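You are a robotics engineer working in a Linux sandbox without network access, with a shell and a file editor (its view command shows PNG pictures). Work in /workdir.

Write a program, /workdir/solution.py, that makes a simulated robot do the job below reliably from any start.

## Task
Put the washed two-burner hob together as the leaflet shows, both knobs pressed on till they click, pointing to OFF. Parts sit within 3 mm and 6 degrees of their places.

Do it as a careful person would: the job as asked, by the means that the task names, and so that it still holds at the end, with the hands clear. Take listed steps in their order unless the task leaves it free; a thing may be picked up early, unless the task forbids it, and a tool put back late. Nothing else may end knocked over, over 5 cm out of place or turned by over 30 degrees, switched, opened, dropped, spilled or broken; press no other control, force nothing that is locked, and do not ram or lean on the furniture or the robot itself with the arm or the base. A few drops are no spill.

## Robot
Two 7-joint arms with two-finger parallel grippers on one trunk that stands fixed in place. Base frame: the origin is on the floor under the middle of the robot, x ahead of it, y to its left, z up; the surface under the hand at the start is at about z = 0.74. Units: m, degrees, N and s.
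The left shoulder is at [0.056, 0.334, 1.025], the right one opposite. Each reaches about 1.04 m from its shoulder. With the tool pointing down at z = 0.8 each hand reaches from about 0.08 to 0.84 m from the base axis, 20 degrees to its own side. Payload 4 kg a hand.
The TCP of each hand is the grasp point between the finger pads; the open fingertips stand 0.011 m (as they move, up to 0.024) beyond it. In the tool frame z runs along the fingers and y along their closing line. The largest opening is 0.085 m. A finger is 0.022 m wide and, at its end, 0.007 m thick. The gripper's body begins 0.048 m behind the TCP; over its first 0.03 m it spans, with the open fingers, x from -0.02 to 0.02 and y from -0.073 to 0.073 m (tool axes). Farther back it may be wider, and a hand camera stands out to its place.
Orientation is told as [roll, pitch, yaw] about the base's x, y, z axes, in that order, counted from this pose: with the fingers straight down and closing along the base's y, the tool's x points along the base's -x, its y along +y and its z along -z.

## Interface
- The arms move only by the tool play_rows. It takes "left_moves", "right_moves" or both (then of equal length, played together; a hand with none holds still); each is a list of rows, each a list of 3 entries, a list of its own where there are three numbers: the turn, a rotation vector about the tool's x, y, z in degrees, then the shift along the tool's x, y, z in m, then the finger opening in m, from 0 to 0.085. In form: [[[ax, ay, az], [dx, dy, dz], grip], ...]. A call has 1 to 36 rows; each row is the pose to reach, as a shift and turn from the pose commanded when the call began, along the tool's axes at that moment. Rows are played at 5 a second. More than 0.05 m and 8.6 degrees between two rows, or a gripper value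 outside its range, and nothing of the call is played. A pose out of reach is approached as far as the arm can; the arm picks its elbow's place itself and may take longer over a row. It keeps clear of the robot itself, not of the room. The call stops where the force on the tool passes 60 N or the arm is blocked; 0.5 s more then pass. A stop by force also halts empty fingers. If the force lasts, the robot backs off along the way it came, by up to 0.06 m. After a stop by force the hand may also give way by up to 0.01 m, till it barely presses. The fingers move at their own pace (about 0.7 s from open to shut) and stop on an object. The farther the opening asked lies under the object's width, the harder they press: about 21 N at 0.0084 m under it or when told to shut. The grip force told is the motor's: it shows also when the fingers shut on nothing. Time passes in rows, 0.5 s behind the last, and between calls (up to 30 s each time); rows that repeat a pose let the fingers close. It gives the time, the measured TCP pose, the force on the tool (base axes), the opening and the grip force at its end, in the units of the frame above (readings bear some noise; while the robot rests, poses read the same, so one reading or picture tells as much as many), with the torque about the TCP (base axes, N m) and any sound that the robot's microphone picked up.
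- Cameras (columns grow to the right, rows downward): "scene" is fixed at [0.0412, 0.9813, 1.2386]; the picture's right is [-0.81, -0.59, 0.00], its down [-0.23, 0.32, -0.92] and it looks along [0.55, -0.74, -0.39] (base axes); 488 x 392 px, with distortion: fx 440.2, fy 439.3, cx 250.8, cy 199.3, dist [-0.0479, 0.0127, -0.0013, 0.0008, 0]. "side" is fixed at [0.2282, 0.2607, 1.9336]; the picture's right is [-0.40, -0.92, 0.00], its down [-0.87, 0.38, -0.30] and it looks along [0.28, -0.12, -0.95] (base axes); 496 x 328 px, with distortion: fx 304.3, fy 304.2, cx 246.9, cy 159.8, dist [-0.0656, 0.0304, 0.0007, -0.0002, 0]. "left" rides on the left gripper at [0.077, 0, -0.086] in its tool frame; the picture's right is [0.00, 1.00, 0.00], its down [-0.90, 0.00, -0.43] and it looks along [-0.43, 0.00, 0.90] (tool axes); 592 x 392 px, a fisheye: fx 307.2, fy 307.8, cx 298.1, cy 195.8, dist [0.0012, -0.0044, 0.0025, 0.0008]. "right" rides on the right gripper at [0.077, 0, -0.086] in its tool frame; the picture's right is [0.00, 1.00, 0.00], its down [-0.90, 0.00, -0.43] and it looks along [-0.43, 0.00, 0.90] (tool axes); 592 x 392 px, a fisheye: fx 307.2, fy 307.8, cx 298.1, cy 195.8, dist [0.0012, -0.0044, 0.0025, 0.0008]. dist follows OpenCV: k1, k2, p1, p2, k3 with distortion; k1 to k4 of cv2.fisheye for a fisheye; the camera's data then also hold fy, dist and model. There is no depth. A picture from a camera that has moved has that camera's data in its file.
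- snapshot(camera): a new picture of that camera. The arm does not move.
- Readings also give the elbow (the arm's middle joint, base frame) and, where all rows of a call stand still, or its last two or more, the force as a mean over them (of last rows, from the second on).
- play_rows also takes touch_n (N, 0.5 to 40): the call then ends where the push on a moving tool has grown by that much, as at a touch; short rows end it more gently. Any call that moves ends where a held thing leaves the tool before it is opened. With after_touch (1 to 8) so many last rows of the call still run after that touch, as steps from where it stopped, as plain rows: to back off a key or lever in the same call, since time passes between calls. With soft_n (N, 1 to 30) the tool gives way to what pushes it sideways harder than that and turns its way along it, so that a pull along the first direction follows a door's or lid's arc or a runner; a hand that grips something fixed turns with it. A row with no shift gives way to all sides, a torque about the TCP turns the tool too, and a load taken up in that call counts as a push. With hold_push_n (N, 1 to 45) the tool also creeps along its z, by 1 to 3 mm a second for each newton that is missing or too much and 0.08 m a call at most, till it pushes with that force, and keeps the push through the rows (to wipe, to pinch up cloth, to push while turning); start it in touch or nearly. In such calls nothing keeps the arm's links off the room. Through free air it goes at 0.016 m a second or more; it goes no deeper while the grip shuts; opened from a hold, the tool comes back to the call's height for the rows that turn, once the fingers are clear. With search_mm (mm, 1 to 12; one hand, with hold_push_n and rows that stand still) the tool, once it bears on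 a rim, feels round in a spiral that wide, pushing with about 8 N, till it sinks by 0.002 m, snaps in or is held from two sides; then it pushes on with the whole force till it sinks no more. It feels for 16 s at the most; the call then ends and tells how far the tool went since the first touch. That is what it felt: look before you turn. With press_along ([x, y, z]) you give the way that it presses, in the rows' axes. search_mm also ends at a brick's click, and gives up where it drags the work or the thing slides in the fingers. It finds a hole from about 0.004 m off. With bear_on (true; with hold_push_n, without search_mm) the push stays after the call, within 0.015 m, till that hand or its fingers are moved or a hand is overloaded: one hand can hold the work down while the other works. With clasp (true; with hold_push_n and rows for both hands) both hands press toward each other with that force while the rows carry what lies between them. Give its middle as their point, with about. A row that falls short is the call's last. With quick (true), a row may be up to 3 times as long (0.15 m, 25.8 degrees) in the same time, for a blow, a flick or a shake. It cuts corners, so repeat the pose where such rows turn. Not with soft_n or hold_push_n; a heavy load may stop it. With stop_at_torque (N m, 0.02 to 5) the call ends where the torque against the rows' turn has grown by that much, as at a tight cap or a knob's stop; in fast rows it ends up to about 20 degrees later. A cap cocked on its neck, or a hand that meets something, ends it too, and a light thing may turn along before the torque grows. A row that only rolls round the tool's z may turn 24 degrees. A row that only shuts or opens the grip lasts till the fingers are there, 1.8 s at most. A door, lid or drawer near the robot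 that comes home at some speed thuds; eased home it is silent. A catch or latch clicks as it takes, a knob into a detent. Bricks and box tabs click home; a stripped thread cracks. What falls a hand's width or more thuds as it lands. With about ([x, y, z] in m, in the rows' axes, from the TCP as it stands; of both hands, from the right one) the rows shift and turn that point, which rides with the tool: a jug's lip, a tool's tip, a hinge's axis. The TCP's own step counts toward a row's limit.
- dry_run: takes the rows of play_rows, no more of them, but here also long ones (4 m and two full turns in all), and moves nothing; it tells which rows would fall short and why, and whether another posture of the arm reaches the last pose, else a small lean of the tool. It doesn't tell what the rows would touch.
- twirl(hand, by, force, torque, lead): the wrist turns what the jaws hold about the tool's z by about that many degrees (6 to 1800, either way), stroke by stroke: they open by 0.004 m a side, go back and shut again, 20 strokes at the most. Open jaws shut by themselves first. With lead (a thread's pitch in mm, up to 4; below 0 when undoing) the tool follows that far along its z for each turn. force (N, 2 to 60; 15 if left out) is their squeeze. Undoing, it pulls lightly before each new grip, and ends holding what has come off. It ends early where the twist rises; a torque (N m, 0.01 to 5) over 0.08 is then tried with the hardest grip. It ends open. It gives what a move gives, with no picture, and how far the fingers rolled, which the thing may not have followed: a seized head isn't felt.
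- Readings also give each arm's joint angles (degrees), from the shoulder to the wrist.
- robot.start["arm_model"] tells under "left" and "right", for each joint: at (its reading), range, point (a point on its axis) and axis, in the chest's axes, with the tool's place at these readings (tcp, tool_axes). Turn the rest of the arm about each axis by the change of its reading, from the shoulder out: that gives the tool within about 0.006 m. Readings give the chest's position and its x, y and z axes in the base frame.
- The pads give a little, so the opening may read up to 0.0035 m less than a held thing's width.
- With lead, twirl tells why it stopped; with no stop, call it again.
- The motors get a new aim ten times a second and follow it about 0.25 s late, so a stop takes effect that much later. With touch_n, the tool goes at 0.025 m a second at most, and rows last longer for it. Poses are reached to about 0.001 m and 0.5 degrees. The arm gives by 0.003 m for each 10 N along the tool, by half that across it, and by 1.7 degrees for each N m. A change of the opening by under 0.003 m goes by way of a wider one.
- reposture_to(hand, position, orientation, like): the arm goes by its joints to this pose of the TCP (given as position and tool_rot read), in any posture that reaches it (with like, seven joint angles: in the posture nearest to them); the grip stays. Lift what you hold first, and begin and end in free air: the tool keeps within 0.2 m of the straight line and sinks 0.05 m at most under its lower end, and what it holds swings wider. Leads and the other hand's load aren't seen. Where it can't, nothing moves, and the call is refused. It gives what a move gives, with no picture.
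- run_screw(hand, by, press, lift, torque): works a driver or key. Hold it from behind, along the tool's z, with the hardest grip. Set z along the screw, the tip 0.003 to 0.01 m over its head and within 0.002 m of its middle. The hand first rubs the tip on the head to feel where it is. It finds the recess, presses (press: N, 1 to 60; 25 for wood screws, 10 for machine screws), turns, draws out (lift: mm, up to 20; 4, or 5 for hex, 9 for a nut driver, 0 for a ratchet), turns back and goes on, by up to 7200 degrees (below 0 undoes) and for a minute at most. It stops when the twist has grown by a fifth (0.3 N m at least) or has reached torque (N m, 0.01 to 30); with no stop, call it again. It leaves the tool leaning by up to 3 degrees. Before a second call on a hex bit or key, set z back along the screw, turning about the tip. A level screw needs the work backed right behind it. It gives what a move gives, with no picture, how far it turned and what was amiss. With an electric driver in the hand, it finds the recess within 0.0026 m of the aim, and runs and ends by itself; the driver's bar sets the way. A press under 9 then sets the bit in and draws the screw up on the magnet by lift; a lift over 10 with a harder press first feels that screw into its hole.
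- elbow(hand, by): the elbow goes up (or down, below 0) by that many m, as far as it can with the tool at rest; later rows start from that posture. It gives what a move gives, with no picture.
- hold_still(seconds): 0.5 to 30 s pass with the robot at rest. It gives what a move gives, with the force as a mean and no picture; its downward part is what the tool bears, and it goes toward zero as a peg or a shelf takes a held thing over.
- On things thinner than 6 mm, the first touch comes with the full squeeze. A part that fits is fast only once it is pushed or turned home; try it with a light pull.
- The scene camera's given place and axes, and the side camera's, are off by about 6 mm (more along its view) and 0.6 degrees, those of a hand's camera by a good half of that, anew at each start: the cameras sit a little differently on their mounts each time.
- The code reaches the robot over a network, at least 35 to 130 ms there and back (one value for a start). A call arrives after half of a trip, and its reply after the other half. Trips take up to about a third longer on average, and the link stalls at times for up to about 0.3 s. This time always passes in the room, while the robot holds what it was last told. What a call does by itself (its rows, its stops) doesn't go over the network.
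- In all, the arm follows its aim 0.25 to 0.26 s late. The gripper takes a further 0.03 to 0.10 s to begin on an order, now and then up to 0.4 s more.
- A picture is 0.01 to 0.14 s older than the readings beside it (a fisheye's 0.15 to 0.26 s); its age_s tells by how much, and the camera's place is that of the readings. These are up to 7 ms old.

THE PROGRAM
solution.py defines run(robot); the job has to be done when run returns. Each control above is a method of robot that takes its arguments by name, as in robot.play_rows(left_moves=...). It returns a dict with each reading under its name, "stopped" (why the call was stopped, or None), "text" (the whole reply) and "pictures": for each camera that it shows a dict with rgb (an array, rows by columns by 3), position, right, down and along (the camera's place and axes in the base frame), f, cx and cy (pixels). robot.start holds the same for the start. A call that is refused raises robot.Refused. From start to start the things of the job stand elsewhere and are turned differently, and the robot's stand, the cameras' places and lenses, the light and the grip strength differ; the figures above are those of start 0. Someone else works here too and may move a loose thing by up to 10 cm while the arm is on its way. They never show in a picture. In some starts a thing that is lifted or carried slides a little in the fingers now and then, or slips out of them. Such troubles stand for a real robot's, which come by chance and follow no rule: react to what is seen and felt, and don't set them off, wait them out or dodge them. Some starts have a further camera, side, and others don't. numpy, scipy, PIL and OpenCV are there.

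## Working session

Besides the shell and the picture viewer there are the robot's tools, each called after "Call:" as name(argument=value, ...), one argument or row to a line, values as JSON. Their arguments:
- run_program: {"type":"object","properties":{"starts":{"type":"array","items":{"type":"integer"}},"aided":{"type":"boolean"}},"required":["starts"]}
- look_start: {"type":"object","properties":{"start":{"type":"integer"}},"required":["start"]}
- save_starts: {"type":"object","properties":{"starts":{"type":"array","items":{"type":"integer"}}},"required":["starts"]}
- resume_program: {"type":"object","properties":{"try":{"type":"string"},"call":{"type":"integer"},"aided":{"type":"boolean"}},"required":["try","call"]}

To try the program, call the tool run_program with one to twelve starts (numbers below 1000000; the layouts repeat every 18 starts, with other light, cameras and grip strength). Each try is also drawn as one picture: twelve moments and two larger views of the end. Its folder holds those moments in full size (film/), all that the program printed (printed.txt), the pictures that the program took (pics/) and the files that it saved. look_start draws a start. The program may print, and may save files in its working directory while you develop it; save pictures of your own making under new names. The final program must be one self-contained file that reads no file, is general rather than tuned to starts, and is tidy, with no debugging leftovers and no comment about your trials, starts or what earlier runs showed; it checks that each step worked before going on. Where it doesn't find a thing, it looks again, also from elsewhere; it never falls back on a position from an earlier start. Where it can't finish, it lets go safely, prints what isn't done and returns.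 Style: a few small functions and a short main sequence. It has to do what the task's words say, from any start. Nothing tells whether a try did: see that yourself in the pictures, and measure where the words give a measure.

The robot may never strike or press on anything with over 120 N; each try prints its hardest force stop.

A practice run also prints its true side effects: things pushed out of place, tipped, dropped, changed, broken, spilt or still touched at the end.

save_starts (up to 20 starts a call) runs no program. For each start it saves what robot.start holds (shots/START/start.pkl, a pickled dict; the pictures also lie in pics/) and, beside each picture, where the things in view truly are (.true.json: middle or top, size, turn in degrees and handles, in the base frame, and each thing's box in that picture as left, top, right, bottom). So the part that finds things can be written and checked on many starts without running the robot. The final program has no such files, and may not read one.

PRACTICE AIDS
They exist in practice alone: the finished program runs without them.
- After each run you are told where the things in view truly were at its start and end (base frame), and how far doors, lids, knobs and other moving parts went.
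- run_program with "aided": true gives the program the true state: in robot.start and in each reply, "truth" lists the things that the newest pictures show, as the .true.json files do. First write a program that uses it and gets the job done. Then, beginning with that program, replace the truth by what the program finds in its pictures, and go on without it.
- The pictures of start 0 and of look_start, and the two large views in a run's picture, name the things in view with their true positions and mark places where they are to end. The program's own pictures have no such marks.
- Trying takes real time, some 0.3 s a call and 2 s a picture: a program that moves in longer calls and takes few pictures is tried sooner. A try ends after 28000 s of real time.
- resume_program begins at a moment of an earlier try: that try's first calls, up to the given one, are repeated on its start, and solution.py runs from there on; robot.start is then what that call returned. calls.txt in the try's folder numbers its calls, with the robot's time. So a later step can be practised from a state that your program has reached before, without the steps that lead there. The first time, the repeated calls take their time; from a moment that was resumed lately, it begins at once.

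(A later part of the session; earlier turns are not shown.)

View /workdir/v/a.png

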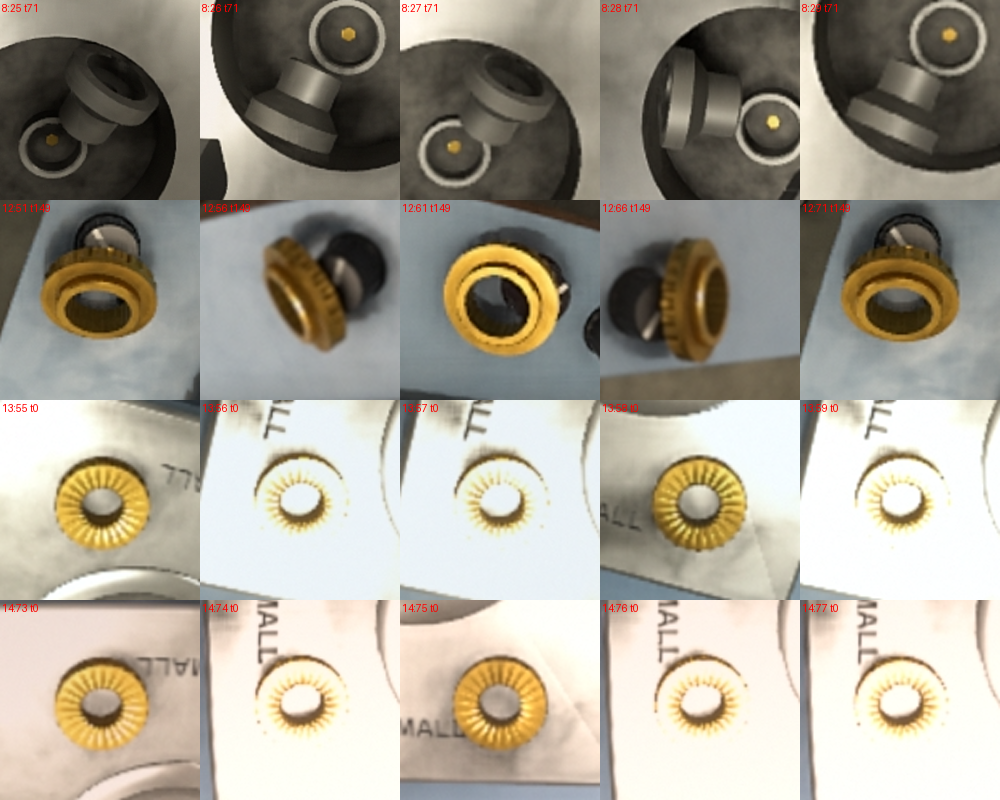

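```bash
cd /workdir && cat build.sh && wc -l src/*.py && cat src/a_motion.py src/b_view.py
```

```text
#!/bin/bash
cd /workdir
if [ "$1" = final ]; then cat src/*.py | grep -v '# DEBUG' > solution.py; else cat src/*.py > solution.py; fi
python -c "import ast;ast.parse(open('solution.py').read())" && wc -l solution.py
  220 src/a_motion.py
  134 src/b_view.py
  243 src/c_parts.py
   74 src/d_hob.py
  136 src/e_plan.py
  398 src/f_job.py
 1205 total
import pickle  # DEBUG
from contextlib import suppress
from dataclasses import dataclass
from itertools import product

import cv2
import numpy as np
from scipy.ndimage import gaussian_filter1d, map_coordinates, maximum_filter
from scipy.optimize import least_squares
from scipy.spatial.transform import Rotation

UP = np.array([0.0, 0.0, 1.0])
TOOL_DOWN = np.diag([-1.0, 1.0, -1.0])
OPEN = 0.085
CAMERA_IN_TOOL = np.array([0.077, 0.0, -0.086])
TOOL_LENGTH = 0.31
WRIST_REACH = 0.712
CELL = 0.0015
TABLE = 0.74
HOB_HEIGHT = 0.066
WELL = np.array([0.0, 0.135, 0.0])
STEM = np.array([-0.134, 0.05, 0.0])
CORNER = np.array([-0.115, 0.18, 0.0])
CLEAR = 0.055
SPANS = (16, 11, 8, 5, 3, 2, 1.5, 1.5)
SLANTS = [(69, 92, 180), (54, 80, 105, 120, 135, 150, 165)]
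SEARCH_SPOTS = [(0.0, 0.135), (-0.13, 0.13), (-0.25, 0.15), (-0.15, 0.38), (0.1, 0.38)]

LOG, ERR, TAG, NOW, TRUTH = [], [], [''], [0], [None]; NOTES = open('notes.txt', 'w')  # DEBUG
def note(*a): print(f'[{NOW[0]:.0f}s #{len(LOG)}]', *[np.array2string(x, precision=3 if 0 < np.abs(x).max() < 1.5 else 1, suppress_small=True) if isinstance(x, np.ndarray) else round(float(x), 3) if isinstance(x, (float, np.floating)) else x for x in a], file=NOTES, flush=True)  # DEBUG


class Trouble(Exception):
    """A step did not go as it should."""


def wrap(degrees):
    return (degrees + 180.0) % 360.0 - 180.0


def heading(v):
    return np.degrees(np.arctan2(v[1], v[0]))


def unit(degrees):
    return np.array([np.cos(np.radians(degrees)), np.sin(np.radians(degrees)), 0.0])


def turn(axis, degrees):
    return Rotation.from_rotvec(np.asarray(axis) * degrees, degrees=True).as_matrix()


def slant(R):
    """The angle between the z axis of R and the vertical."""
    return np.degrees(np.arctan2(np.hypot(R[0, 2], R[1, 2]), R[2, 2]))


def tool_axes(yaw, lean_x=0.0, lean_y=0.0):
    """The tool's axes when it is yawed about the vertical and then leant over about a level axis."""
    return turn([lean_x, lean_y, 0.0], 1.0) @ turn(UP, yaw) @ TOOL_DOWN


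def yaw_and_lean(R):
    """The inverse of tool_axes."""
    axis = np.array([R[1, 2], -R[0, 2]])
    lean = axis / max(np.linalg.norm(axis), 1e-9) * slant(-R)
    return np.array([heading([R[1, 1] - R[0, 0], -R[0, 1] - R[1, 0]]), *lean])


def at_height(p, z):
    return np.array([p[0], p[1], z])


def fingertip(opening):
    """How far the fingertips stand beyond the TCP."""
    return np.interp(opening, [0.015, 0.03, 0.045, 0.06, 0.085], [0.0242, 0.0236, 0.0219, 0.0189, 0.011])


class Arm:
    """One arm. p and R are the measured pose; aim_p and aim_R the pose last commanded."""

    def __init__(self, robot, name):
        self.robot, self.name = robot, name
        self.side = 1 if name == 'left' else -1
        self.shoulder = np.array(robot.start['chest position']) + robot.start['arm_model'][name]['point'][1]
        self.grip = OPEN
        self.mount, self.hob, self.held, self.parked, self.clicked = np.zeros(6), None, None, False, False
        self.read(robot.start)
        self.aim_p, self.aim_R = self.p, self.R

    def read(self, reply):
        self.reply = reply  # DEBUG
        NOW[0] = reply['time_s']  # DEBUG
        if reply.get('heard'): note('HEARD', reply.get('heard'))  # DEBUG
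        if reply.get('truth'): TRUTH[0] = reply['truth']  # DEBUG
        self.p = np.array(reply[self.name + '_position'], float)
        self.R = Rotation.from_euler('xyz', reply[self.name + '_tool_rot'], degrees=True).as_matrix() @ TOOL_DOWN
        self.width = reply[self.name + '_gripper_width']
        self.force = np.array(reply[self.name + '_force'], float)  # DEBUG
        heard = str(reply.get('heard'))
        self.clicked = (self.clicked or 'snap' in heard) and 'pop' not in heard
        return reply

    def bearing(self, p):
        return heading(np.asarray(p)[:2] - self.shoulder[:2])

    def wrist_turn(self, p, R):
        """The tool's yaw counted from the arm's own bearing, in the sense in which the wrist is free."""
        return (self.side * (yaw_and_lean(R)[0] - self.bearing(p)) + 40) % 360 - 40

    def strain(self, p, R):
        """How near a pose is to the arm's limits: 0 when at ease, infinite when out of reach."""
        wrist = p - TOOL_LENGTH * R[:, 2] - self.shoulder
        twist = self.wrist_turn(p, R)
        margins = np.array([(WRIST_REACH - np.linalg.norm(wrist)) / 0.03, (np.hypot(*wrist[:2]) - 0.24) / 0.06,
                            (twist + 15) / 30, (295 - twist) / 30])
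        return np.inf if margins.min() < 0 else 3 * np.sum(np.maximum(1 - margins, 0) ** 2)

    def angles(self, p, R):
        return np.array([self.bearing(p) + self.side * self.wrist_turn(p, R), *yaw_and_lean(R)[1:]])

    def play(self, poses, **options):
        """Play poses given in the base frame, and keep track of the commanded pose."""
        rows = [[Rotation.from_matrix(self.aim_R.T @ R).as_rotvec(degrees=True).tolist(),
                 (self.aim_R.T @ (p - self.aim_p)).tolist(), self.grip] for p, R in poses]
        reply = self.read(self.robot.play_rows(**{self.name + '_moves': rows}, **options))
        if reply['stopped'] and 'touch_n' not in options: note('STOP', reply['stopped'])  # DEBUG
        self.parked = False
        way = poses[-1][0] - self.aim_p
        if reply['stopped']:
            way = way * ((self.p - self.aim_p) @ way) / max(way @ way, 1e-12)
        self.aim_p, self.aim_R = self.aim_p + way, poses[-1][1]
        ERR.append((self.name, reply['time_s'], np.linalg.norm(way), bool(reply['stopped']), self.p, self.p - self.aim_p, Rotation.from_matrix(self.R @ self.aim_R.T).as_rotvec(degrees=True), reply[self.name + '_joint angles']))  # DEBUG
        if not self.is_at(self.aim_p, self.aim_R) or 'hold_push_n' in options or 'measured' in (reply['stopped'] or ''):
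            if 'hold_push_n' not in options: note('resync', self.name, (self.p - self.aim_p) * 1000, ERR[-1][6])  # DEBUG
            self.aim_p, self.aim_R = self.p, self.R
        return reply['stopped']

    def is_at(self, p, R):
        return np.linalg.norm(self.p - p) < 0.008 and Rotation.from_matrix(self.R @ R.T).magnitude() < 0.035

    def holds(self):
        return self.grip == 0 and self.width > 0.002

    def take(self, part):
        """Note how a part lies in the fingers."""
        self.held = Part(part.kind, (part.p - self.p) @ self.R, self.R.T @ part.R, part.share)

    def load(self):
        """The held part where it is now."""
        return Part(self.held.kind, self.p + self.R @ self.held.p, self.R @ self.held.R, self.held.share)

    def carrying(self, p, R):
        """The tool's pose that brings the held part to a pose."""
        axes = R @ self.held.R.T
        return p - axes @ self.held.p, axes

    def glide(self, p, R=None, step=0.04, **options):
        """Go straight to a pose; tell why the arm stopped early, if it did."""
        p, R = np.asarray(p, float), self.aim_R if R is None else R
        for _ in range(12):
            p0, a0, a1 = self.aim_p, self.angles(self.aim_p, self.aim_R), self.angles(p, R)
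            count = int(max(np.linalg.norm(p - p0) / step, np.linalg.norm(a1 - a0) / 7)) + 1
            poses = [(p0 + (p - p0) * t, tool_axes(*(a0 + (a1 - a0) * t)))
                     for t in np.arange(1, min(count, 20) + 1) / count]
            stopped = self.play(poses, **options)
            if stopped or count <= 20:
                return stopped
        return 'out of reach'

    def move(self, p, R=None, **options):
        """Go straight to a pose through free air, and make sure of being there."""
        R = self.aim_R if R is None else R
        stopped = self.glide(p, R, **options)
        if stopped or not self.is_at(p, R):
            raise Trouble(f'the {self.name} arm did not get to {np.round(p, 3)}: {stopped or "out of reach"}')

    def travel(self, p, R, height, **options):
        """Go up to a safe height, across, and down to a pose."""
        if self.aim_p[2] < height - 0.004:
            self.move(at_height(self.aim_p, height), **options)
        self.move(at_height(p, max(height, p[2])), R, **options)
        if p[2] < height:
            self.move(p, R, **options)

    def reposture(self, p, yaw, like):
        """Go by the joints to a pose with the tool pointing down, in a posture like the one given."""
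        self.read(self.robot.reposture_to(hand=self.name, position=p.tolist(), orientation=[0, 0, yaw], like=like))
        self.aim_p, self.aim_R = (p, tool_axes(yaw)) if self.is_at(p, tool_axes(yaw)) else (self.p, self.R)

    def park(self):
        """Go to the arm's own side, out of the other's way, and into its usual posture."""
        self.grip = OPEN
        self.glide(np.array([min(self.aim_p[0], 0.6), self.aim_p[1], max(self.aim_p[2], 1.0)]))
        self.reposture(np.array([0.33, self.side * 0.5, 1.05]), self.side * 90, [-80, 8, -58, 102, 6, 74, 112])
        self.parked = True

    def set_grip(self, opening):
        self.grip = float(np.clip(opening, 0, OPEN))
        self.play([(self.aim_p, self.aim_R)])

    def picture(self):
        self.read(self.robot.hold_still(seconds=0.5))
        reply = self.robot.snapshot(camera=self.name)
        if reply.get('truth'): TRUTH[0] = reply['truth']  # DEBUG
        if reply.get('heard'): note('HEARD in snapshot', reply.get('heard'))  # DEBUG
        shot = reply['pictures'][self.name]
        shot.update(tcp=self.p, R=self.R, width=self.width, arm=self.name)
        LOG.append(dict(shot, mount=self.mount, tag=TAG[0], t=self.reply['time_s'], truth=reply.get('truth')))  # DEBUG
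        return shot

    def look(self):
        return View(self.picture(), self.mount)

    def viewpoint(self, target, twist, lean, distance):
        """The pose that shows a point above the fingers, with the wrist turned, leaning outward by lean or as it can."""
        out, sight = self.bearing(target), CAMERA_IN_TOOL + distance * np.array([-0.31, 0.0, 0.95])
        axes = [turn(unit(out - 90), angle) @ tool_axes(out + self.side * twist)
                for angle in (*range(lean, 50, 5), -5, -15, -25)]
        return min(((target - R @ sight, R) for R in axes), key=lambda pose: max(self.strain(*pose), 2))


class View:
    """A hand camera's picture, with the camera's place corrected by the calibrated mount."""

    def __init__(self, shot, mount):
        self.shot = shot
        self.rgb = shot['rgb'].astype(np.float32)
        self.set_mount(mount)
        self.clear = self.clear_of_hand()

    def set_mount(self, mount):
        axes = np.array([self.shot[k] for k in ('right', 'down', 'along')], float).T
        self.eye = np.asarray(self.shot['position'], float) + axes @ mount[:3]
        self.axes = axes @ turn(mount[3:], 1.0)

    def project(self, points):
        x, y, z = np.moveaxis((points - self.eye) @ self.axes, -1, 0)
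        r = np.hypot(x, y) + 1e-12
        angle = np.arctan2(r, z)
        scale = angle * np.polyval([*self.shot['dist'][::-1], 1.0], angle ** 2) / r
        return np.stack([self.shot['f'] * x * scale + self.shot['cx'],
                         self.shot['fy'] * y * scale + self.shot['cy']], -1)

    def clear_of_hand(self):
        """A mask of the pixels that the gripper does not cover."""
        half, tip = self.shot['width'] / 2, fingertip(self.shot['width'])
        links = [[(0.0115, half, half + 0.008, tip), (0.0115, half, half + 0.008, tip - 0.04)],
                 [(0.008, half, half + 0.015, tip - 0.005), (0.008, half, half + 0.015, tip - 0.04)],
                 [(0.014, half, half + 0.018, tip - 0.036), (0.02, half - 0.003, half + 0.035, tip - 0.048),
                  (0.02, 0.008, 0.078, -0.085)],
                 [(0.018, 0.0, 0.03, -0.046), (0.038, 0.0, 0.04, -0.09)]]
        mask = np.ones(self.rgb.shape[:2], np.uint8)
        for link in links:
            for side in (-1, 1):
                corners = np.array([[x, side * y, z] for dx, y0, y1, z in link
                                    for x in (-dx, dx) for y in np.linspace(y0, y1, 4)])
                outline = self.project(self.shot['tcp'] + corners @ self.shot['R'].T)
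                cv2.fillConvexPoly(mask, cv2.convexHull(np.round(outline).astype(np.int32)), 0)
        rows, columns = np.indices(mask.shape)
        mask[np.hypot(columns - self.shot['cx'], rows - self.shot['cy']) > 1.05 * self.shot['f']] = 0
        return cv2.erode(mask, np.ones((7, 7), np.uint8), borderValue=0)

    def sees(self, pixels):
        return map_coordinates(self.clear, [pixels[..., 1], pixels[..., 0]], order=0) > 0

    def colours(self, pixels):
        return np.stack([map_coordinates(self.rgb[..., k], [pixels[..., 1], pixels[..., 0]], order=1, mode='nearest')
                         for k in range(3)], -1)

    def unfold(self, origin, axes, shape):
        """A plane as a map whose rows go along its x axis and columns along its y axis, and where it is seen."""
        grid = origin + np.moveaxis(np.indices(shape), 0, -1) @ axes.T[:2] * CELL
        pixels = self.project(grid).astype(np.float32)
        return cv2.remap(self.rgb, pixels, None, cv2.INTER_LINEAR), cv2.remap(self.clear, pixels, None, cv2.INTER_NEAREST)


def circle(radius, z, facing=0, inward=False, step=0, count=0):
    """Edge samples in mm: point, normal, the side they show from (1 near, -1 far, 0 all), brightness step outward."""
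    count = count or int(np.clip(radius * 3, 20, 120))
    out = np.array([unit(a) for a in np.arange(count) * 360 / count])
    return np.hstack([(radius * out + z * UP) / 1000, -out if inward else out, np.tile([facing, step], (count, 1))])


def band(radius, low, high, inward=False):
    """The outline of a round wall: its lower edge on the near side, its upper edge on the far side."""
    return np.vstack([circle(radius, low, 1, inward), circle(radius, high, -1, inward)])


def spoke(angle, start, end, half_width, z, facing=0, step=0):
    """The two long edges of a bar that points away from the middle."""
    return np.array([[*((r * unit(angle) + half_width * unit(angle + side) + z * UP) / 1000), *unit(angle + side),
                      facing, step] for r in np.linspace(start, end, 12) for side in (-90, 90)])


def placed(edges, centre, R):
    """Edge samples of a shape, carried to a pose."""
    return np.hstack([centre + edges[:, :3] @ R.T, edges[:, 3:6] @ R.T, edges[:, 6:]])


def edge_profiles(view, edges, span, spacing=0.5):
    """For the samples in sight: index, pixel, the picture's normal, and how edge-like it is along that normal."""
    points, normals = edges[:, :3], edges[:, 3:6]
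    pixels = view.project(points)
    sight = view.eye - points
    facing = np.sum(normals * sight, 1) / np.linalg.norm(sight, axis=1)
    index = np.flatnonzero((edges[:, 6] * facing >= 0) & view.sees(pixels))
    points, normals, pixels = points[index], normals[index], pixels[index]
    along = view.project(points + 1e-4 * np.cross(UP, normals)) - pixels
    across = along[:, ::-1] * [1, -1] / np.linalg.norm(along, axis=1, keepdims=True)
    across *= np.sign(np.sum(across * (view.project(points + 1e-4 * normals) - pixels), 1, keepdims=True))
    offsets = np.arange(-span - 2, span + 2 + spacing / 2, spacing)
    probes = pixels[:, None] + offsets[:, None] * across[:, None]
    colours = view.colours(probes)
    slope = gaussian_filter1d(colours, 0.7 / spacing, axis=1, order=1) / spacing
    strength = np.linalg.norm(slope, axis=2) * view.sees(probes)
    strength[slope.sum(2) * edges[index, 7:8] < 0] = 0
    margin = int(2 / spacing)
    return index, pixels, across, offsets[margin:-margin], strength[:, margin:-margin]


def match_edges(view, edges, span):
    """The picture's edge next to each sample: index, pixel and normal, and how many samples were in sight."""
    index, pixels, across, offsets, strength = edge_profiles(view, edges, span)
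    peaks = (strength[:, 1:-1] >= strength[:, :-2]) & (strength[:, 1:-1] > strength[:, 2:]) & (strength[:, 1:-1] > 2.0)
    merit = peaks * np.sqrt(strength[:, 1:-1]) * np.exp(-(offsets[1:-1] / span) ** 2)
    rows = np.flatnonzero(merit.max(1, initial=0) > 0)
    best = merit[rows].argmax(1) + 1
    before, peak, after = (strength[rows, best + k] for k in (-1, 0, 1))
    offset = offsets[best] + 0.25 * (before - after) / (before - 2 * peak + after)
    return index[rows], pixels[rows] + offset[:, None] * across[rows], across[rows], len(index)


def fit(views, model, guess, spread, spans=(5, 3, 2, 1.5)):
    """Fit model(x), which gives edge samples, to the pictures. Gives x and the share of samples that lie on an edge."""
    guess, spread = np.asarray(guess, float), np.asarray(spread, float)
    x = np.zeros(len(guess))

    def misses(x, matches):
        edges = model(guess + x * spread)
        return np.concatenate([np.sum((view.project(edges[index, :3]) - pixels) * across, 1)
                               for view, (index, pixels, across, _) in zip(views, matches)])

    def residuals(x, matches, scale):
        miss = misses(x, matches)
        return np.concatenate([np.sign(miss) * scale * np.sqrt(np.log1p((miss / scale) ** 2)), 0.7 * x])

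    for span in spans:
        edges = model(guess + x * spread)
        matches = [match_edges(view, edges, span) for view in views]
        x = least_squares(residuals, x, args=(matches, span / 4), method='lm', max_nfev=12 * (len(x) + 1),
                          xtol=1e-4, ftol=1e-4).x
    on_edge = np.sum(np.abs(misses(x, matches)) < 0.8)
    return guess + x * spread, on_edge / max(sum(match[3] for match in matches), 0.15 * len(edges))
```

```bash
cd /workdir && cat src/c_parts.py src/d_hob.py
```

```text
@dataclass(eq=False)
class Kind:
    """A kind of part. Lengths in m, heights from the part's foot; rings and spokes are its edge samples when upright."""
    name: str
    family: str
    radius: float
    height: float
    profile: np.ndarray  # radius and height of each corner, for the parts that can tip over
    rings: np.ndarray
    spokes: np.ndarray


def kind(name, radius, height, profile, rings, spokes=()):
    return Kind(name, name.split()[-1], radius / 1000, height / 1000, np.reshape(profile, (-1, 2)) / 1000,
                np.vstack(rings), np.reshape(spokes, (-1, 8)))


def burner_kinds(size, radius, tube, bore):
    """The cup, crown and disc of one burner, from their sizes in mm."""
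    return [kind(f'{size} cup', radius, 37,
                 [(5.8, 0.3), (tube, 0.6), (tube, 19), (radius, 26.9), (radius - 0.2, 37), (radius - 6.7, 37)],
                 [circle(radius, 37), circle(radius, 27, 1), circle(radius - 6.7, 36.4), circle(5.8, 27.2, step=1)]),
            kind(f'{size} crown', radius, 17,
                 [(bore, 0), (radius - 7.5, 0), (radius - 7.5, 6), (radius - 0.15, 6), (radius - 0.9, 16.7)],
                 [circle(radius - 0.9, 16.7), circle(radius - 0.15, 6, 1), circle(bore, 16.6, -1, True)]),
            kind(f'{size} disc', radius, 14, [(bore - 0.7, 0.3), (bore - 0.6, 5.9), (radius, 5.9), (radius, 11.4)],
                 [band(radius, 5.5, 11.6)])]


KINDS = {k.name: k for k in [
    *burner_kinds('big', 30, 18.5, 16.5), *burner_kinds('small', 24, 14.7, 11.55),
    kind('dish', 78, 13, [], [band(77.85, 11, 11.7), circle(62.55, 12.1), circle(62.45, 3.5, 1, True),
                              circle(34.95, 2.5), circle(35, -0.4, 1, True)]),
    kind('rest', 73, 46, [], [band(73, 8.3, 18), band(66, 8.3, 18, True)],
         [spoke(a, 38, 62, 2.45, z, facing) for a in (0, 90, 180, 270) for z, facing in ((38, 1), (45.7, -1))]),
    kind('knob', 17, 22, [(17.7, 0), (14.6, 21.6)],
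         [circle(14.3, 21.6, 1, step=-1), circle(14.8, 21.6, -1), circle(17.7, 0, 1)],
         [spoke(0, 2, 13, 1.62, 22.2, step=-1)])]}


@dataclass(eq=False)
class Part:
    """A part as seen: the middle of its foot, its axes, and the share of its edges that were found."""
    kind: Kind
    p: np.ndarray
    R: np.ndarray
    share: float

    @property
    def bottom(self):
        return self.p[2] - foot_height(self.kind, self.R)

    @property
    def tipped(self):
        return is_tipped(self.kind, self.R)


def is_tipped(kind, R):
    return len(kind.profile) > 0 and slant(R) > 42


def foot_height(kind, R):
    """How high the middle of a part's foot is over its lowest point."""
    return max((r * np.hypot(*R[:2, 2]) - z * R[2, 2] for r, z in kind.profile), default=0.0)


def outline(kind, R, sight):
    """The edge samples of a part with axes R, for an eye that lies in the direction sight."""
    if not is_tipped(kind, R):
        return np.vstack([kind.rings, kind.spokes])
    (radii, heights), sight = kind.profile.T, sight @ R / np.linalg.norm(sight)
    rings = np.vstack([circle(r, z, count=60) for r, z in kind.profile * 1000])
    flanks = [np.array([np.interp(z, heights, radii) * unit(heading(sight) + side) + z * UP
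                        for z in np.arange(0.001, heights[-1], 0.001)]) for side in (-90, 90)]
    points = np.vstack([rings[:, :3], *flanks])
    tangents = np.vstack([np.cross(UP, rings[:, 3:6]), *(np.gradient(flank, 0.001, axis=0) for flank in flanks)])
    normals = np.cross(tangents, sight)
    normals -= np.outer(normals @ R[2], R[2])
    sizes = np.linalg.norm(normals, axis=1, keepdims=True)
    x, y, z = np.moveaxis(points[:, None] + np.geomspace(0.002, 0.06, 16)[:, None] * sight, -1, 0)
    hidden = np.any(np.hypot(x, y) < np.interp(z, heights, radii, 0, 0) - 0.0002, axis=1)
    edges = np.hstack([points, normals / (sizes + 1e-9), np.zeros((len(points), 2))])[~hidden & (sizes[:, 0] > 0.4)]
    return edges[np.unique(np.round(np.cross(edges[:, :3], sight) / 0.002), axis=0, return_index=True)[1]]


def edge_field(view, origin, axes, shape):
    """The edges on a plane, as complex numbers: twice their direction, and a sharpness below 1."""
    colours, seen = view.unfold(origin, axes, shape)
    colours = cv2.GaussianBlur(colours, (0, 0), 0.7)
    slope = (cv2.Sobel(colours, -1, 0, 1) + 1j * cv2.Sobel(colours, -1, 1, 0)) / 8
    energy = np.sum(np.abs(slope) ** 2, 2)
    around = np.maximum(cv2.dilate(energy, np.ones((3, 3), np.uint8)), 2.5 * cv2.blur(energy, (7, 7)))
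    return seen * np.sum(slope ** 2, 2) / (around + 16)


def likely_places(view, shapes, centre, axes, reach, count=16):
    """For each shape, the scores and places where its edges match best when it stands on a plane round centre."""
    margin, size = int(max(np.abs(edges[:, :2]).max() for edges in shapes) / CELL) + 1, 2 * int(reach / CELL) + 1
    origin, fields = centre - axes @ [1, 1, 0] * (size // 2) * CELL, {}
    for edges in shapes:
        levels, cells = np.round(edges[:, 2] / 0.002), np.round(edges[:, :2] / CELL).astype(int) + margin
        for level in set(levels) - set(fields):
            corner = origin + axes @ [-margin * CELL, -margin * CELL, 0.002 * level]
            field = edge_field(view, corner, axes, (size + 2 * margin,) * 2)
            fields[level] = field.real.astype(np.float32), field.imag.astype(np.float32)
        score = np.zeros((size, size), np.float32)
        for level, (i, j), (x, y) in zip(levels, cells, edges[:, 3:5]):
            for field, weight in zip(fields[level], (x * x - y * y, 2 * x * y)):
                cv2.scaleAdd(field[i:i + size, j:j + size], weight, score, score)
        score /= np.sum(np.where(edges[:, 6] == 0, 1.0, 0.5))
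        peaks = np.argwhere((score == maximum_filter(score, 5)) & (score > 0.12))
        peaks = peaks[np.argsort(-score[tuple(peaks.T)])[:count]]
        yield [(score[i, j], origin + axes @ [i * CELL, j * CELL, 0]) for i, j in peaks]


def ring_colours(view, p, R, radius, z, count=72):
    """The colours all round a circle of a part; not a number where the hand hides them."""
    ring = np.array([radius * unit(a) + z * UP for a in np.arange(count) * 360 / count])
    pixels = view.project(p + ring @ R.T)
    return np.where(view.sees(pixels)[:, None], view.colours(pixels), np.nan)


def is_grooved(view, kind, p, R, z):
    """Whether the face at height z shows the 23 grooves of a crown's top."""
    tones = np.log(ring_colours(view, p, R, kind.radius - 0.0045, z, 144).mean(1) + 15)
    waves = np.abs(np.fft.rfft(np.nan_to_num(tones - gaussian_filter1d(tones, 3, mode='wrap'))))
    return waves[23] > 3 * np.mean([waves[16:21], waves[26:31]])


def looks_like(view, kind, p, R):
    """Whether a pose shows this kind's looks: a crown is brass, a cup has a hole, a disc is plain, a knob is marked."""
    tipped = is_tipped(kind, R)
    if kind.family in ('dish', 'rest') or tipped and kind.family == 'cup':
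        return True
    if tipped and kind.family == 'knob':
        body, ground = (ring_colours(view, p + 0.011 * R[:, 2], view.axes, r, 0).mean(1) for r in (0.01, 0.026))
        return np.median(body) < 0.7 * np.median(ground)
    top = 0.006 if tipped else kind.height - 0.001
    face = np.array([ring_colours(view, p, R, r * kind.radius, top, 36) for r in np.linspace(0.05, 0.85, 9)])
    floor = kind.height - 0.01 * (kind.family == 'cup')
    middle, around = (ring_colours(view, p, R, r, floor).mean(1) for r in (0.002, 0.0095))
    if np.isnan(face).mean() > 0.3 or np.isnan(around).any():
        return False
    red, green, blue = np.moveaxis(face[4:], -1, 0)
    brass = np.nanpercentile((np.minimum(red, green) - blue) / (green + 10), 80) > 0.3
    plain = np.percentile(np.nan_to_num(np.abs(np.diff(np.log(face.mean(2) + 15), 2, axis=0))).max(0), 75) < 0.19
    holed = middle.mean() < 0.65 * np.median(around)
    marked = gaussian_filter1d(around, 1, mode='wrap').max() > 1.2 * (np.percentile(around, 80) + 4)
    return {'crown': brass and not (tipped and is_grooved(view, kind, p, R, top)), 'disc': plain != tipped,
            'cup': holed and not brass, 'knob': marked and not brass}[kind.family]


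def spoke_turn(view, kind, p, R):
    """How far a knob's mark or a rest's arms are turned from the x axis of R."""
    if kind.family == 'knob':
        tones = sum(ring_colours(view, p, R, r, kind.height, 120).mean(1) for r in (0.006, 0.009, 0.012))
        return 3.0 * np.argmax(gaussian_filter1d(np.nan_to_num(tones), 2, mode='wrap'))
    angles = np.arange(0, 90, 2.0)
    strengths = [np.sum(np.minimum(edge_profiles(view, placed(kind.spokes, p, R @ turn(UP, a)), 0.5)[4].max(1), 25))
                 for a in angles]
    return angles[np.argmax(strengths)]


def measure(views, kind, p, R, spread, spans=(4, 2.5, 1.5)):
    """Fit a part's pose. spread tells how unsure it is: shifts along and turns about the axes of R."""
    def pose(x):
        return p + R @ x[:3], R @ turn(x[3:], 1.0)

    edges = outline(kind, R, views[-1].eye - p)
    x, share = fit(views, lambda x: placed(edges, *pose(x)), np.zeros(6), spread, spans)
    return Part(kind, *pose(x), share)


def gap(a, b):
    """The level distance between two places."""
    return np.linalg.norm(a[:2] - b[:2])


def best_seen(parts):
    return max(filter(None, parts), key=lambda part: part.share, default=None)


def distinct(parts):
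    """Of parts that claim the same spot, the one that was seen best."""
    kept = []
    for part in sorted(parts, key=lambda part: -part.share - 2 * part.kind.radius):
        if all(gap(part.p, other.p) > 0.8 * min(part.kind.radius + other.kind.radius, 0.06) for other in kept):
            kept.append(part)
    return kept


def is_real(view, part):
    """Whether a fit has met a part of its kind, and not merely some edges."""
    needed = 0.7 if part.kind.family == 'disc' else 0.63 if part.tipped else 0.55
    return part.share > needed and looks_like(view, part.kind, part.p, part.R)


def confirm(view, kind, p, R, tilt):
    """The part that a rough pose belongs to, or None. tilt is how unsure its slant is, in degrees."""
    if not looks_like(view, kind, p, R):
        return None
    if len(kind.spokes) and not is_tipped(kind, R):
        R = R @ turn(UP, spoke_turn(view, kind, p, R))
    part = measure([view], kind, p, R, [0.003, 0.003, 0.001 + tilt / 1000, tilt, tilt, 5], (4 + tilt, 4, 2.5, 1.5))
    return part if is_real(view, part) else None


def find_parts(view, kinds, centre, reach, allowed):
    """The parts that stand upright on the level of centre, up to reach away from it along x and y."""
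    places = likely_places(view, [kind.rings for kind in kinds], centre, np.eye(3), reach)
    found = [confirm(view, kind, p, np.eye(3), 0.1) for kind, best in zip(kinds, places) for _, p in best if allowed(p)]
    return distinct(filter(None, found))


def find_askew(view, kind, planes, reach, allowed=lambda p: True):
    """The best sighting of a part that stands on one of the planes (a point and axes each), or None."""
    places = [(score, p, R) for centre, R in planes
              for score, p in next(likely_places(view, [kind.rings], centre, R, reach, 3))
              if allowed(p) and looks_like(view, kind, p, R)]
    places.sort(key=lambda place: -place[0])
    return best_seen(confirm(view, kind, p, R, 4) for _, p, R in places[:8])


def find_tipped(view, kind, centre, reach, slants, allowed=lambda p: True):
    """The best sighting of a part that lies at one of the slants on the level of centre, or None."""
    counts = np.ceil(44 * np.sin(np.radians(slants)) + 0.1).astype(int)
    turns = [turn(unit(360 * k / count), tilt) for tilt, count in zip(slants, counts) for k in range(count)]
    shapes = [placed(outline(kind, R, view.eye - centre), foot_height(kind, R) * UP, R) for R in turns]
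    places = [(score, p + foot_height(kind, R) * UP, R)
              for R, best in zip(turns, likely_places(view, shapes, centre, np.eye(3), reach, 12))
              for score, p in best if allowed(p)]
    tried = []
    for _, p, R in sorted(places, key=lambda place: -place[0]):
        if len(tried) < 40 and sum(gap(p, other) < 0.012 for other, _ in tried) < 3:
            tried.append((p, R))
    return best_seen(confirm(view, kind, p, R, 3) for p, R in tried)


def tilts(step, rings):
    """No tilt, and rings of tilts to all sides."""
    return [turn(unit(60 * k / max(ring, 1)), step * ring) for ring in range(rings + 1) for k in range(max(6 * ring, 1))]


WELL_RIM = circle(65.85, 0, step=1)
SOCKETS = {'big': np.vstack([circle(23.55, -18.15, step=-1), circle(20.05, -18.15, step=1)]),
           'small': np.vstack([circle(19.55, -18.15, step=-1), circle(16.0, -18.15, step=1)])}
WASHER = band(12, 0, 2)


class Hob:
    """The hob's frame: midway between the wells on the top plate, x to the back, y to the left."""

    def __init__(self, p, yaw, big_side=1):
        self.p, self.yaw, self.R, self.big_side = np.asarray(p, float), yaw, turn(UP, yaw), big_side
        self.table = self.p[2] - HOB_HEIGHT

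    def point(self, local):
        return self.p + self.R @ local

    def local(self, p):
        return (p - self.p) @ self.R

    def covers(self, p):
        x, y, _ = self.local(p)
        return x > -0.167 and abs(y) < 0.25

    def size(self, side):
        return 'big' if side == self.big_side else 'small'

    def edges(self, details=True):
        """The edge samples of the bare hob."""
        edges = [placed(WELL_RIM, self.point(WELL * [1, side, 1]), self.R) for side in (1, -1)]
        for side in (1, -1) * details:
            edges.append(placed(SOCKETS[self.size(side)], self.point(WELL * [1, side, 1]), self.R))
            edges.append(placed(WASHER, self.point(STEM * [1, side, 1]), self.R))
        return np.vstack(edges)


def find_hob(views):
    """The hob, told by its two dark wells, or None."""
    wells = []
    for view in views:
        below = at_height(view.eye + 0.1 * view.axes[:, 2], TABLE + HOB_HEIGHT)
        for _, p in next(likely_places(view, [WELL_RIM], below, np.eye(3), 0.3, 6)):
            inner, middle, outer = (ring_colours(view, p, np.eye(3), r, 0).mean(1) for r in (0.04, 0.058, 0.074))
            if np.mean(np.maximum(inner, middle) < 0.7 * outer) > 0.6 and all(gap(p, well) > 0.02 for well in wells):
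                wells.append(p)
    fits = [fit(views, lambda x: Hob(x[:3], x[3]).edges(False), [*(a + b) / 2, heading(a - b) - 90],
                [0.005, 0.005, 0.005, 2], (8, 5, 3))
            for a in wells for b in wells if a[1] > b[1] and abs(gap(a, b) - 2 * WELL[1]) < 0.02]
    if fits:
        x = max(fits, key=lambda result: result[1])[0]
        return Hob(x[:3], x[3])


def calibrate(shots, hob):
    """Fit the camera's mount and the hob's pose together, to pictures of the wells taken from several sides."""
    views = [View(shot, np.zeros(6)) for shot in shots]

    def refine(x, big_side, details, spans):
        def model(x):
            for view in views:
                view.set_mount(x[:6])
            return Hob(x[6:9], x[9], big_side).edges(details)

        return (*fit(views, model, x, [0.004] * 3 + [0.5] * 3 + [0.005] * 3 + [1], spans), big_side)

    rough = refine([*np.zeros(6), *hob.p, hob.yaw], 1, False, (14, 8, 4, 2))[0]
    x, share, big_side = max((refine(rough, side, True, (3, 2, 1.5)) for side in (1, -1)), key=lambda result: result[1])
    return x[:6], Hob(x[6:9], x[9], big_side), share


def on_table(hob, view, centre, reach):
    """The parts that a picture shows upright on the table."""
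    return find_parts(view, KINDS.values(), at_height(centre, hob.table), reach, lambda p: not hob.covers(p))
```

```bash
cd /workdir && cat src/e_plan.py
```

```text
@dataclass
class Handling:
    """How a family of parts is gripped and seated. Lengths in m."""
    offset: float   # of the grip point from the part's axis, along the closing line
    height: float   # of the grip point over the part's foot
    depth: float    # of the fingertips beyond the grip point
    width: float    # between the pads, or 0 for the part's diameter
    lean: int       # the most that the tool may lean about its closing line, in degrees
    seat: float     # the height of the seated part's foot over the hob's top
    entry: float    # how far above that the part first meets its seat
    release: float  # how far above that it is let go, for want of room for the fingers; or 0


HANDLING = {'cup': Handling(0, 0.030, 0.007, 0, 48, -0.030, 0.012, 0),
            'dish': Handling(0.0695, 0.0085, 0.003, 0.0155, 0, -0.010, 0.018, 0.006),
            'crown': Handling(0, 0.0115, 0.005, 0, 24, 0.001, 0.006, 0),
            'disc': Handling(0, 0.0085, 0.003, 0, 16, 0.013, 0.005, 0),
            'rest': Handling(0.0565, 0.042, 0.005, 0.046, 56, -0.005, 0.014, 0.002),
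            'knob': Handling(0, 0.015, 0.006, 0.0325, 16, 0.002, 0.010, 0)}
STEPS = [(family, side) for family in HANDLING for side in ('left', 'right')]


class Seat:
    """The place of one part in the hob's frame, and the turns about the vertical in which it may end there."""

    def __init__(self, hob, family, side):
        self.step, self.side, self.clicks = (family, side), 1 if side == 'left' else -1, family == 'knob'
        self.kind = KINDS.get(family) or KINDS[f'{hob.size(self.side)} {family}']
        self.name = f'{side} {self.kind.name}'
        self.p = (STEM if family == 'knob' else WELL) * [1, self.side, 1] + HANDLING[family].seat * UP
        self.turns = {'knob': [0], 'rest': [45, 135, 225, 315]}.get(family, range(0, 360, 15))

    def holds(self, hob, part):
        """Whether a part sits here."""
        miss = hob.local(part.p) - self.p
        twist = min(abs(wrap(heading(part.R[:, 0]) - hob.yaw - angle)) for angle in self.turns)
        return (np.hypot(*miss[:2]) < 0.0022 and abs(miss[2]) < 0.0025 and slant(part.R) < 3.5
                and (twist < 4 or not len(self.kind.spokes)))


@dataclass(eq=False)
class Grasp:
    """A way to take a part: the arm, the tool's pose, the opening to come with, and the part's pose to end in."""
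    arm: Arm
    p: np.ndarray
    R: np.ndarray
    opening: float
    target: np.ndarray
    final: np.ndarray


def grip_width(kind):
    return HANDLING[kind.family].width or 2 * kind.radius


def grip_poses(part):
    """Tool poses that grip a part, with their lean: round its middle, on a dish's rim, or by the ends of a rest's bar."""
    handling = HANDLING[part.kind.family]
    for yaw in range(0, 360, 90 if part.kind.family == 'rest' else 15):
        upright = part.R @ tool_axes(yaw)
        for offset in {handling.offset, -handling.offset}:
            point = part.p + offset * upright[:, 1] + handling.height * part.R[:, 2]
            for lean in range(-min(handling.lean, 16), handling.lean + 1, 8):
                R = upright @ turn([0, 1, 0], lean)
                yield point + (handling.depth - fingertip(grip_width(part.kind))) * R[:, 2], R, lean


def tipped_grip_poses(part):
    """Tool poses that grip a tipped part with the fingertips' lower corners, closing on a level line."""
    axis = part.R[:, 2]
    for yaw in heading(axis) + np.arange(0, 360, 15):
        endwise = (axis @ unit(yaw + 90)) ** 2
        point = part.p + np.interp(endwise, [0, 1], [HANDLING[part.kind.family].height, part.kind.height / 2]) * axis
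        point[2] = max(point[2] - 0.01, part.bottom + 0.0005)
        for lean in (-40, -24, 0, 24, 40):
            R = tool_axes(yaw) @ turn([0, 1, 0], lean)
            yield point - R @ [-0.01 * np.sign(lean), 0, fingertip(grip_width(part.kind))], R, lean


def endings(arm, part, seat, R):
    """The poses to which a tool with axes R may bring a part: on its seat, or first upright on the hob's corner."""
    if not part.tipped:
        return [(arm.hob.point(seat.p), arm.hob.R @ turn(UP, angle)) for angle in seat.turns]
    corner = arm.hob.point(CORNER * [1, arm.side, 1])
    from_aside = tool_axes(arm.bearing(corner) + arm.side * 100)
    return [(corner, from_aside @ turn([0, 1, 0], lean) @ R.T @ part.R) for lean in range(-24, 81, 8)]


def hand_spheres(opening):
    """The hand as spheres in the tool's frame: x, y, z and radius."""
    half, tip = opening / 2, fingertip(opening)
    finger = [(0.007, half + 0.004, tip - 0.004, 0.004), (0.005, half + 0.007, tip - 0.013, 0.007),
              (0.005, half + 0.007, tip - 0.03, 0.007), (0.007, half + 0.02, tip - 0.052, 0.013),
              (0.006, 0.03 + 0.66 * half, -0.066, 0.015)]
    return np.array([(a * x, b * y, z, r) for x, y, z, r in finger for a in (-1, 1) for b in (-1, 1)]
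                    + [(0, 0, -0.095, 0.045), (0, 0, -0.17, 0.05), (0, 0, -0.25, 0.055), (*CAMERA_IN_TOOL, 0.028)])


def clearance(p, R, opening, hob, others):
    """The least room between the hand and the table, the hob, the leaflet that stands behind it, and other parts."""
    spheres = hand_spheres(opening)
    centres = p + spheres[:, :3] @ R.T
    x, y, z = hob.local(centres).T
    own_floor = 0.02 * (spheres[:, 2] > -0.04)
    gaps = [[z + HOB_HEIGHT + own_floor], [np.abs(x + 0.02) - 0.147, np.abs(y) - 0.25, z + own_floor * hob.covers(p)],
            [0.89 * (0.16 - x) + 0.45 * (z + HOB_HEIGHT), np.abs(y) - 0.27, z - 0.2]]
    gaps += [[np.linalg.norm((centres - other.p)[:, :2], axis=1) - other.kind.radius,
              centres[:, 2] - other.p[2] - other.kind.height] for other in others]
    return min(np.min(np.linalg.norm(np.maximum(sides, 0), axis=0) - spheres[:, 3]) for sides in gaps)


def plan_grasp(arms, part, seat, others, failed):
    """The easiest way to take a part to its seat, other than one that has failed; or None."""
    best, best_cost = None, np.inf
    opening = min(grip_width(part.kind) + 0.02, OPEN)
    for arm in arms:
        safe = arm.hob.p[2] + CLEAR
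        for p, R, lean in tipped_grip_poses(part) if part.tipped else grip_poses(part):
            cost = (arm.strain(p, R) + arm.strain(p + (safe - part.bottom) * UP, R) + (lean / 16) ** 2
                    + 0.002 * abs(arm.wrist_turn(p, R) - arm.wrist_turn(arm.p, arm.R)))
            if cost < best_cost:
                room = clearance(p, R, opening, arm.hob, others)
                cost += (max(0.0, 3 - room / 0.005) ** 3 + 50 * (room < 0)
                         + 10 * sum(gap(p, old.p) < 0.02 and np.trace(R.T @ old.R) > 2.85 for old in failed))
            for target, final in endings(arm, part, seat, R) if cost < best_cost else []:
                spin = final @ part.R.T
                there, axes = target + spin @ (p - part.p), spin @ R
                total = (cost + arm.strain(there, axes) + arm.strain(there + (safe - target[2]) * UP, axes)
                         + 0.003 * abs(arm.wrist_turn(there, axes) - arm.wrist_turn(p, R))
                         + 2 * abs(target[1] - arm.shoulder[1]) + (slant(final) / 12) ** 2)
                if total < best_cost:
                    best, best_cost = Grasp(arm, p, R, opening, target, final), total
    if best: best.cost = best_cost  # DEBUG
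    return best
```

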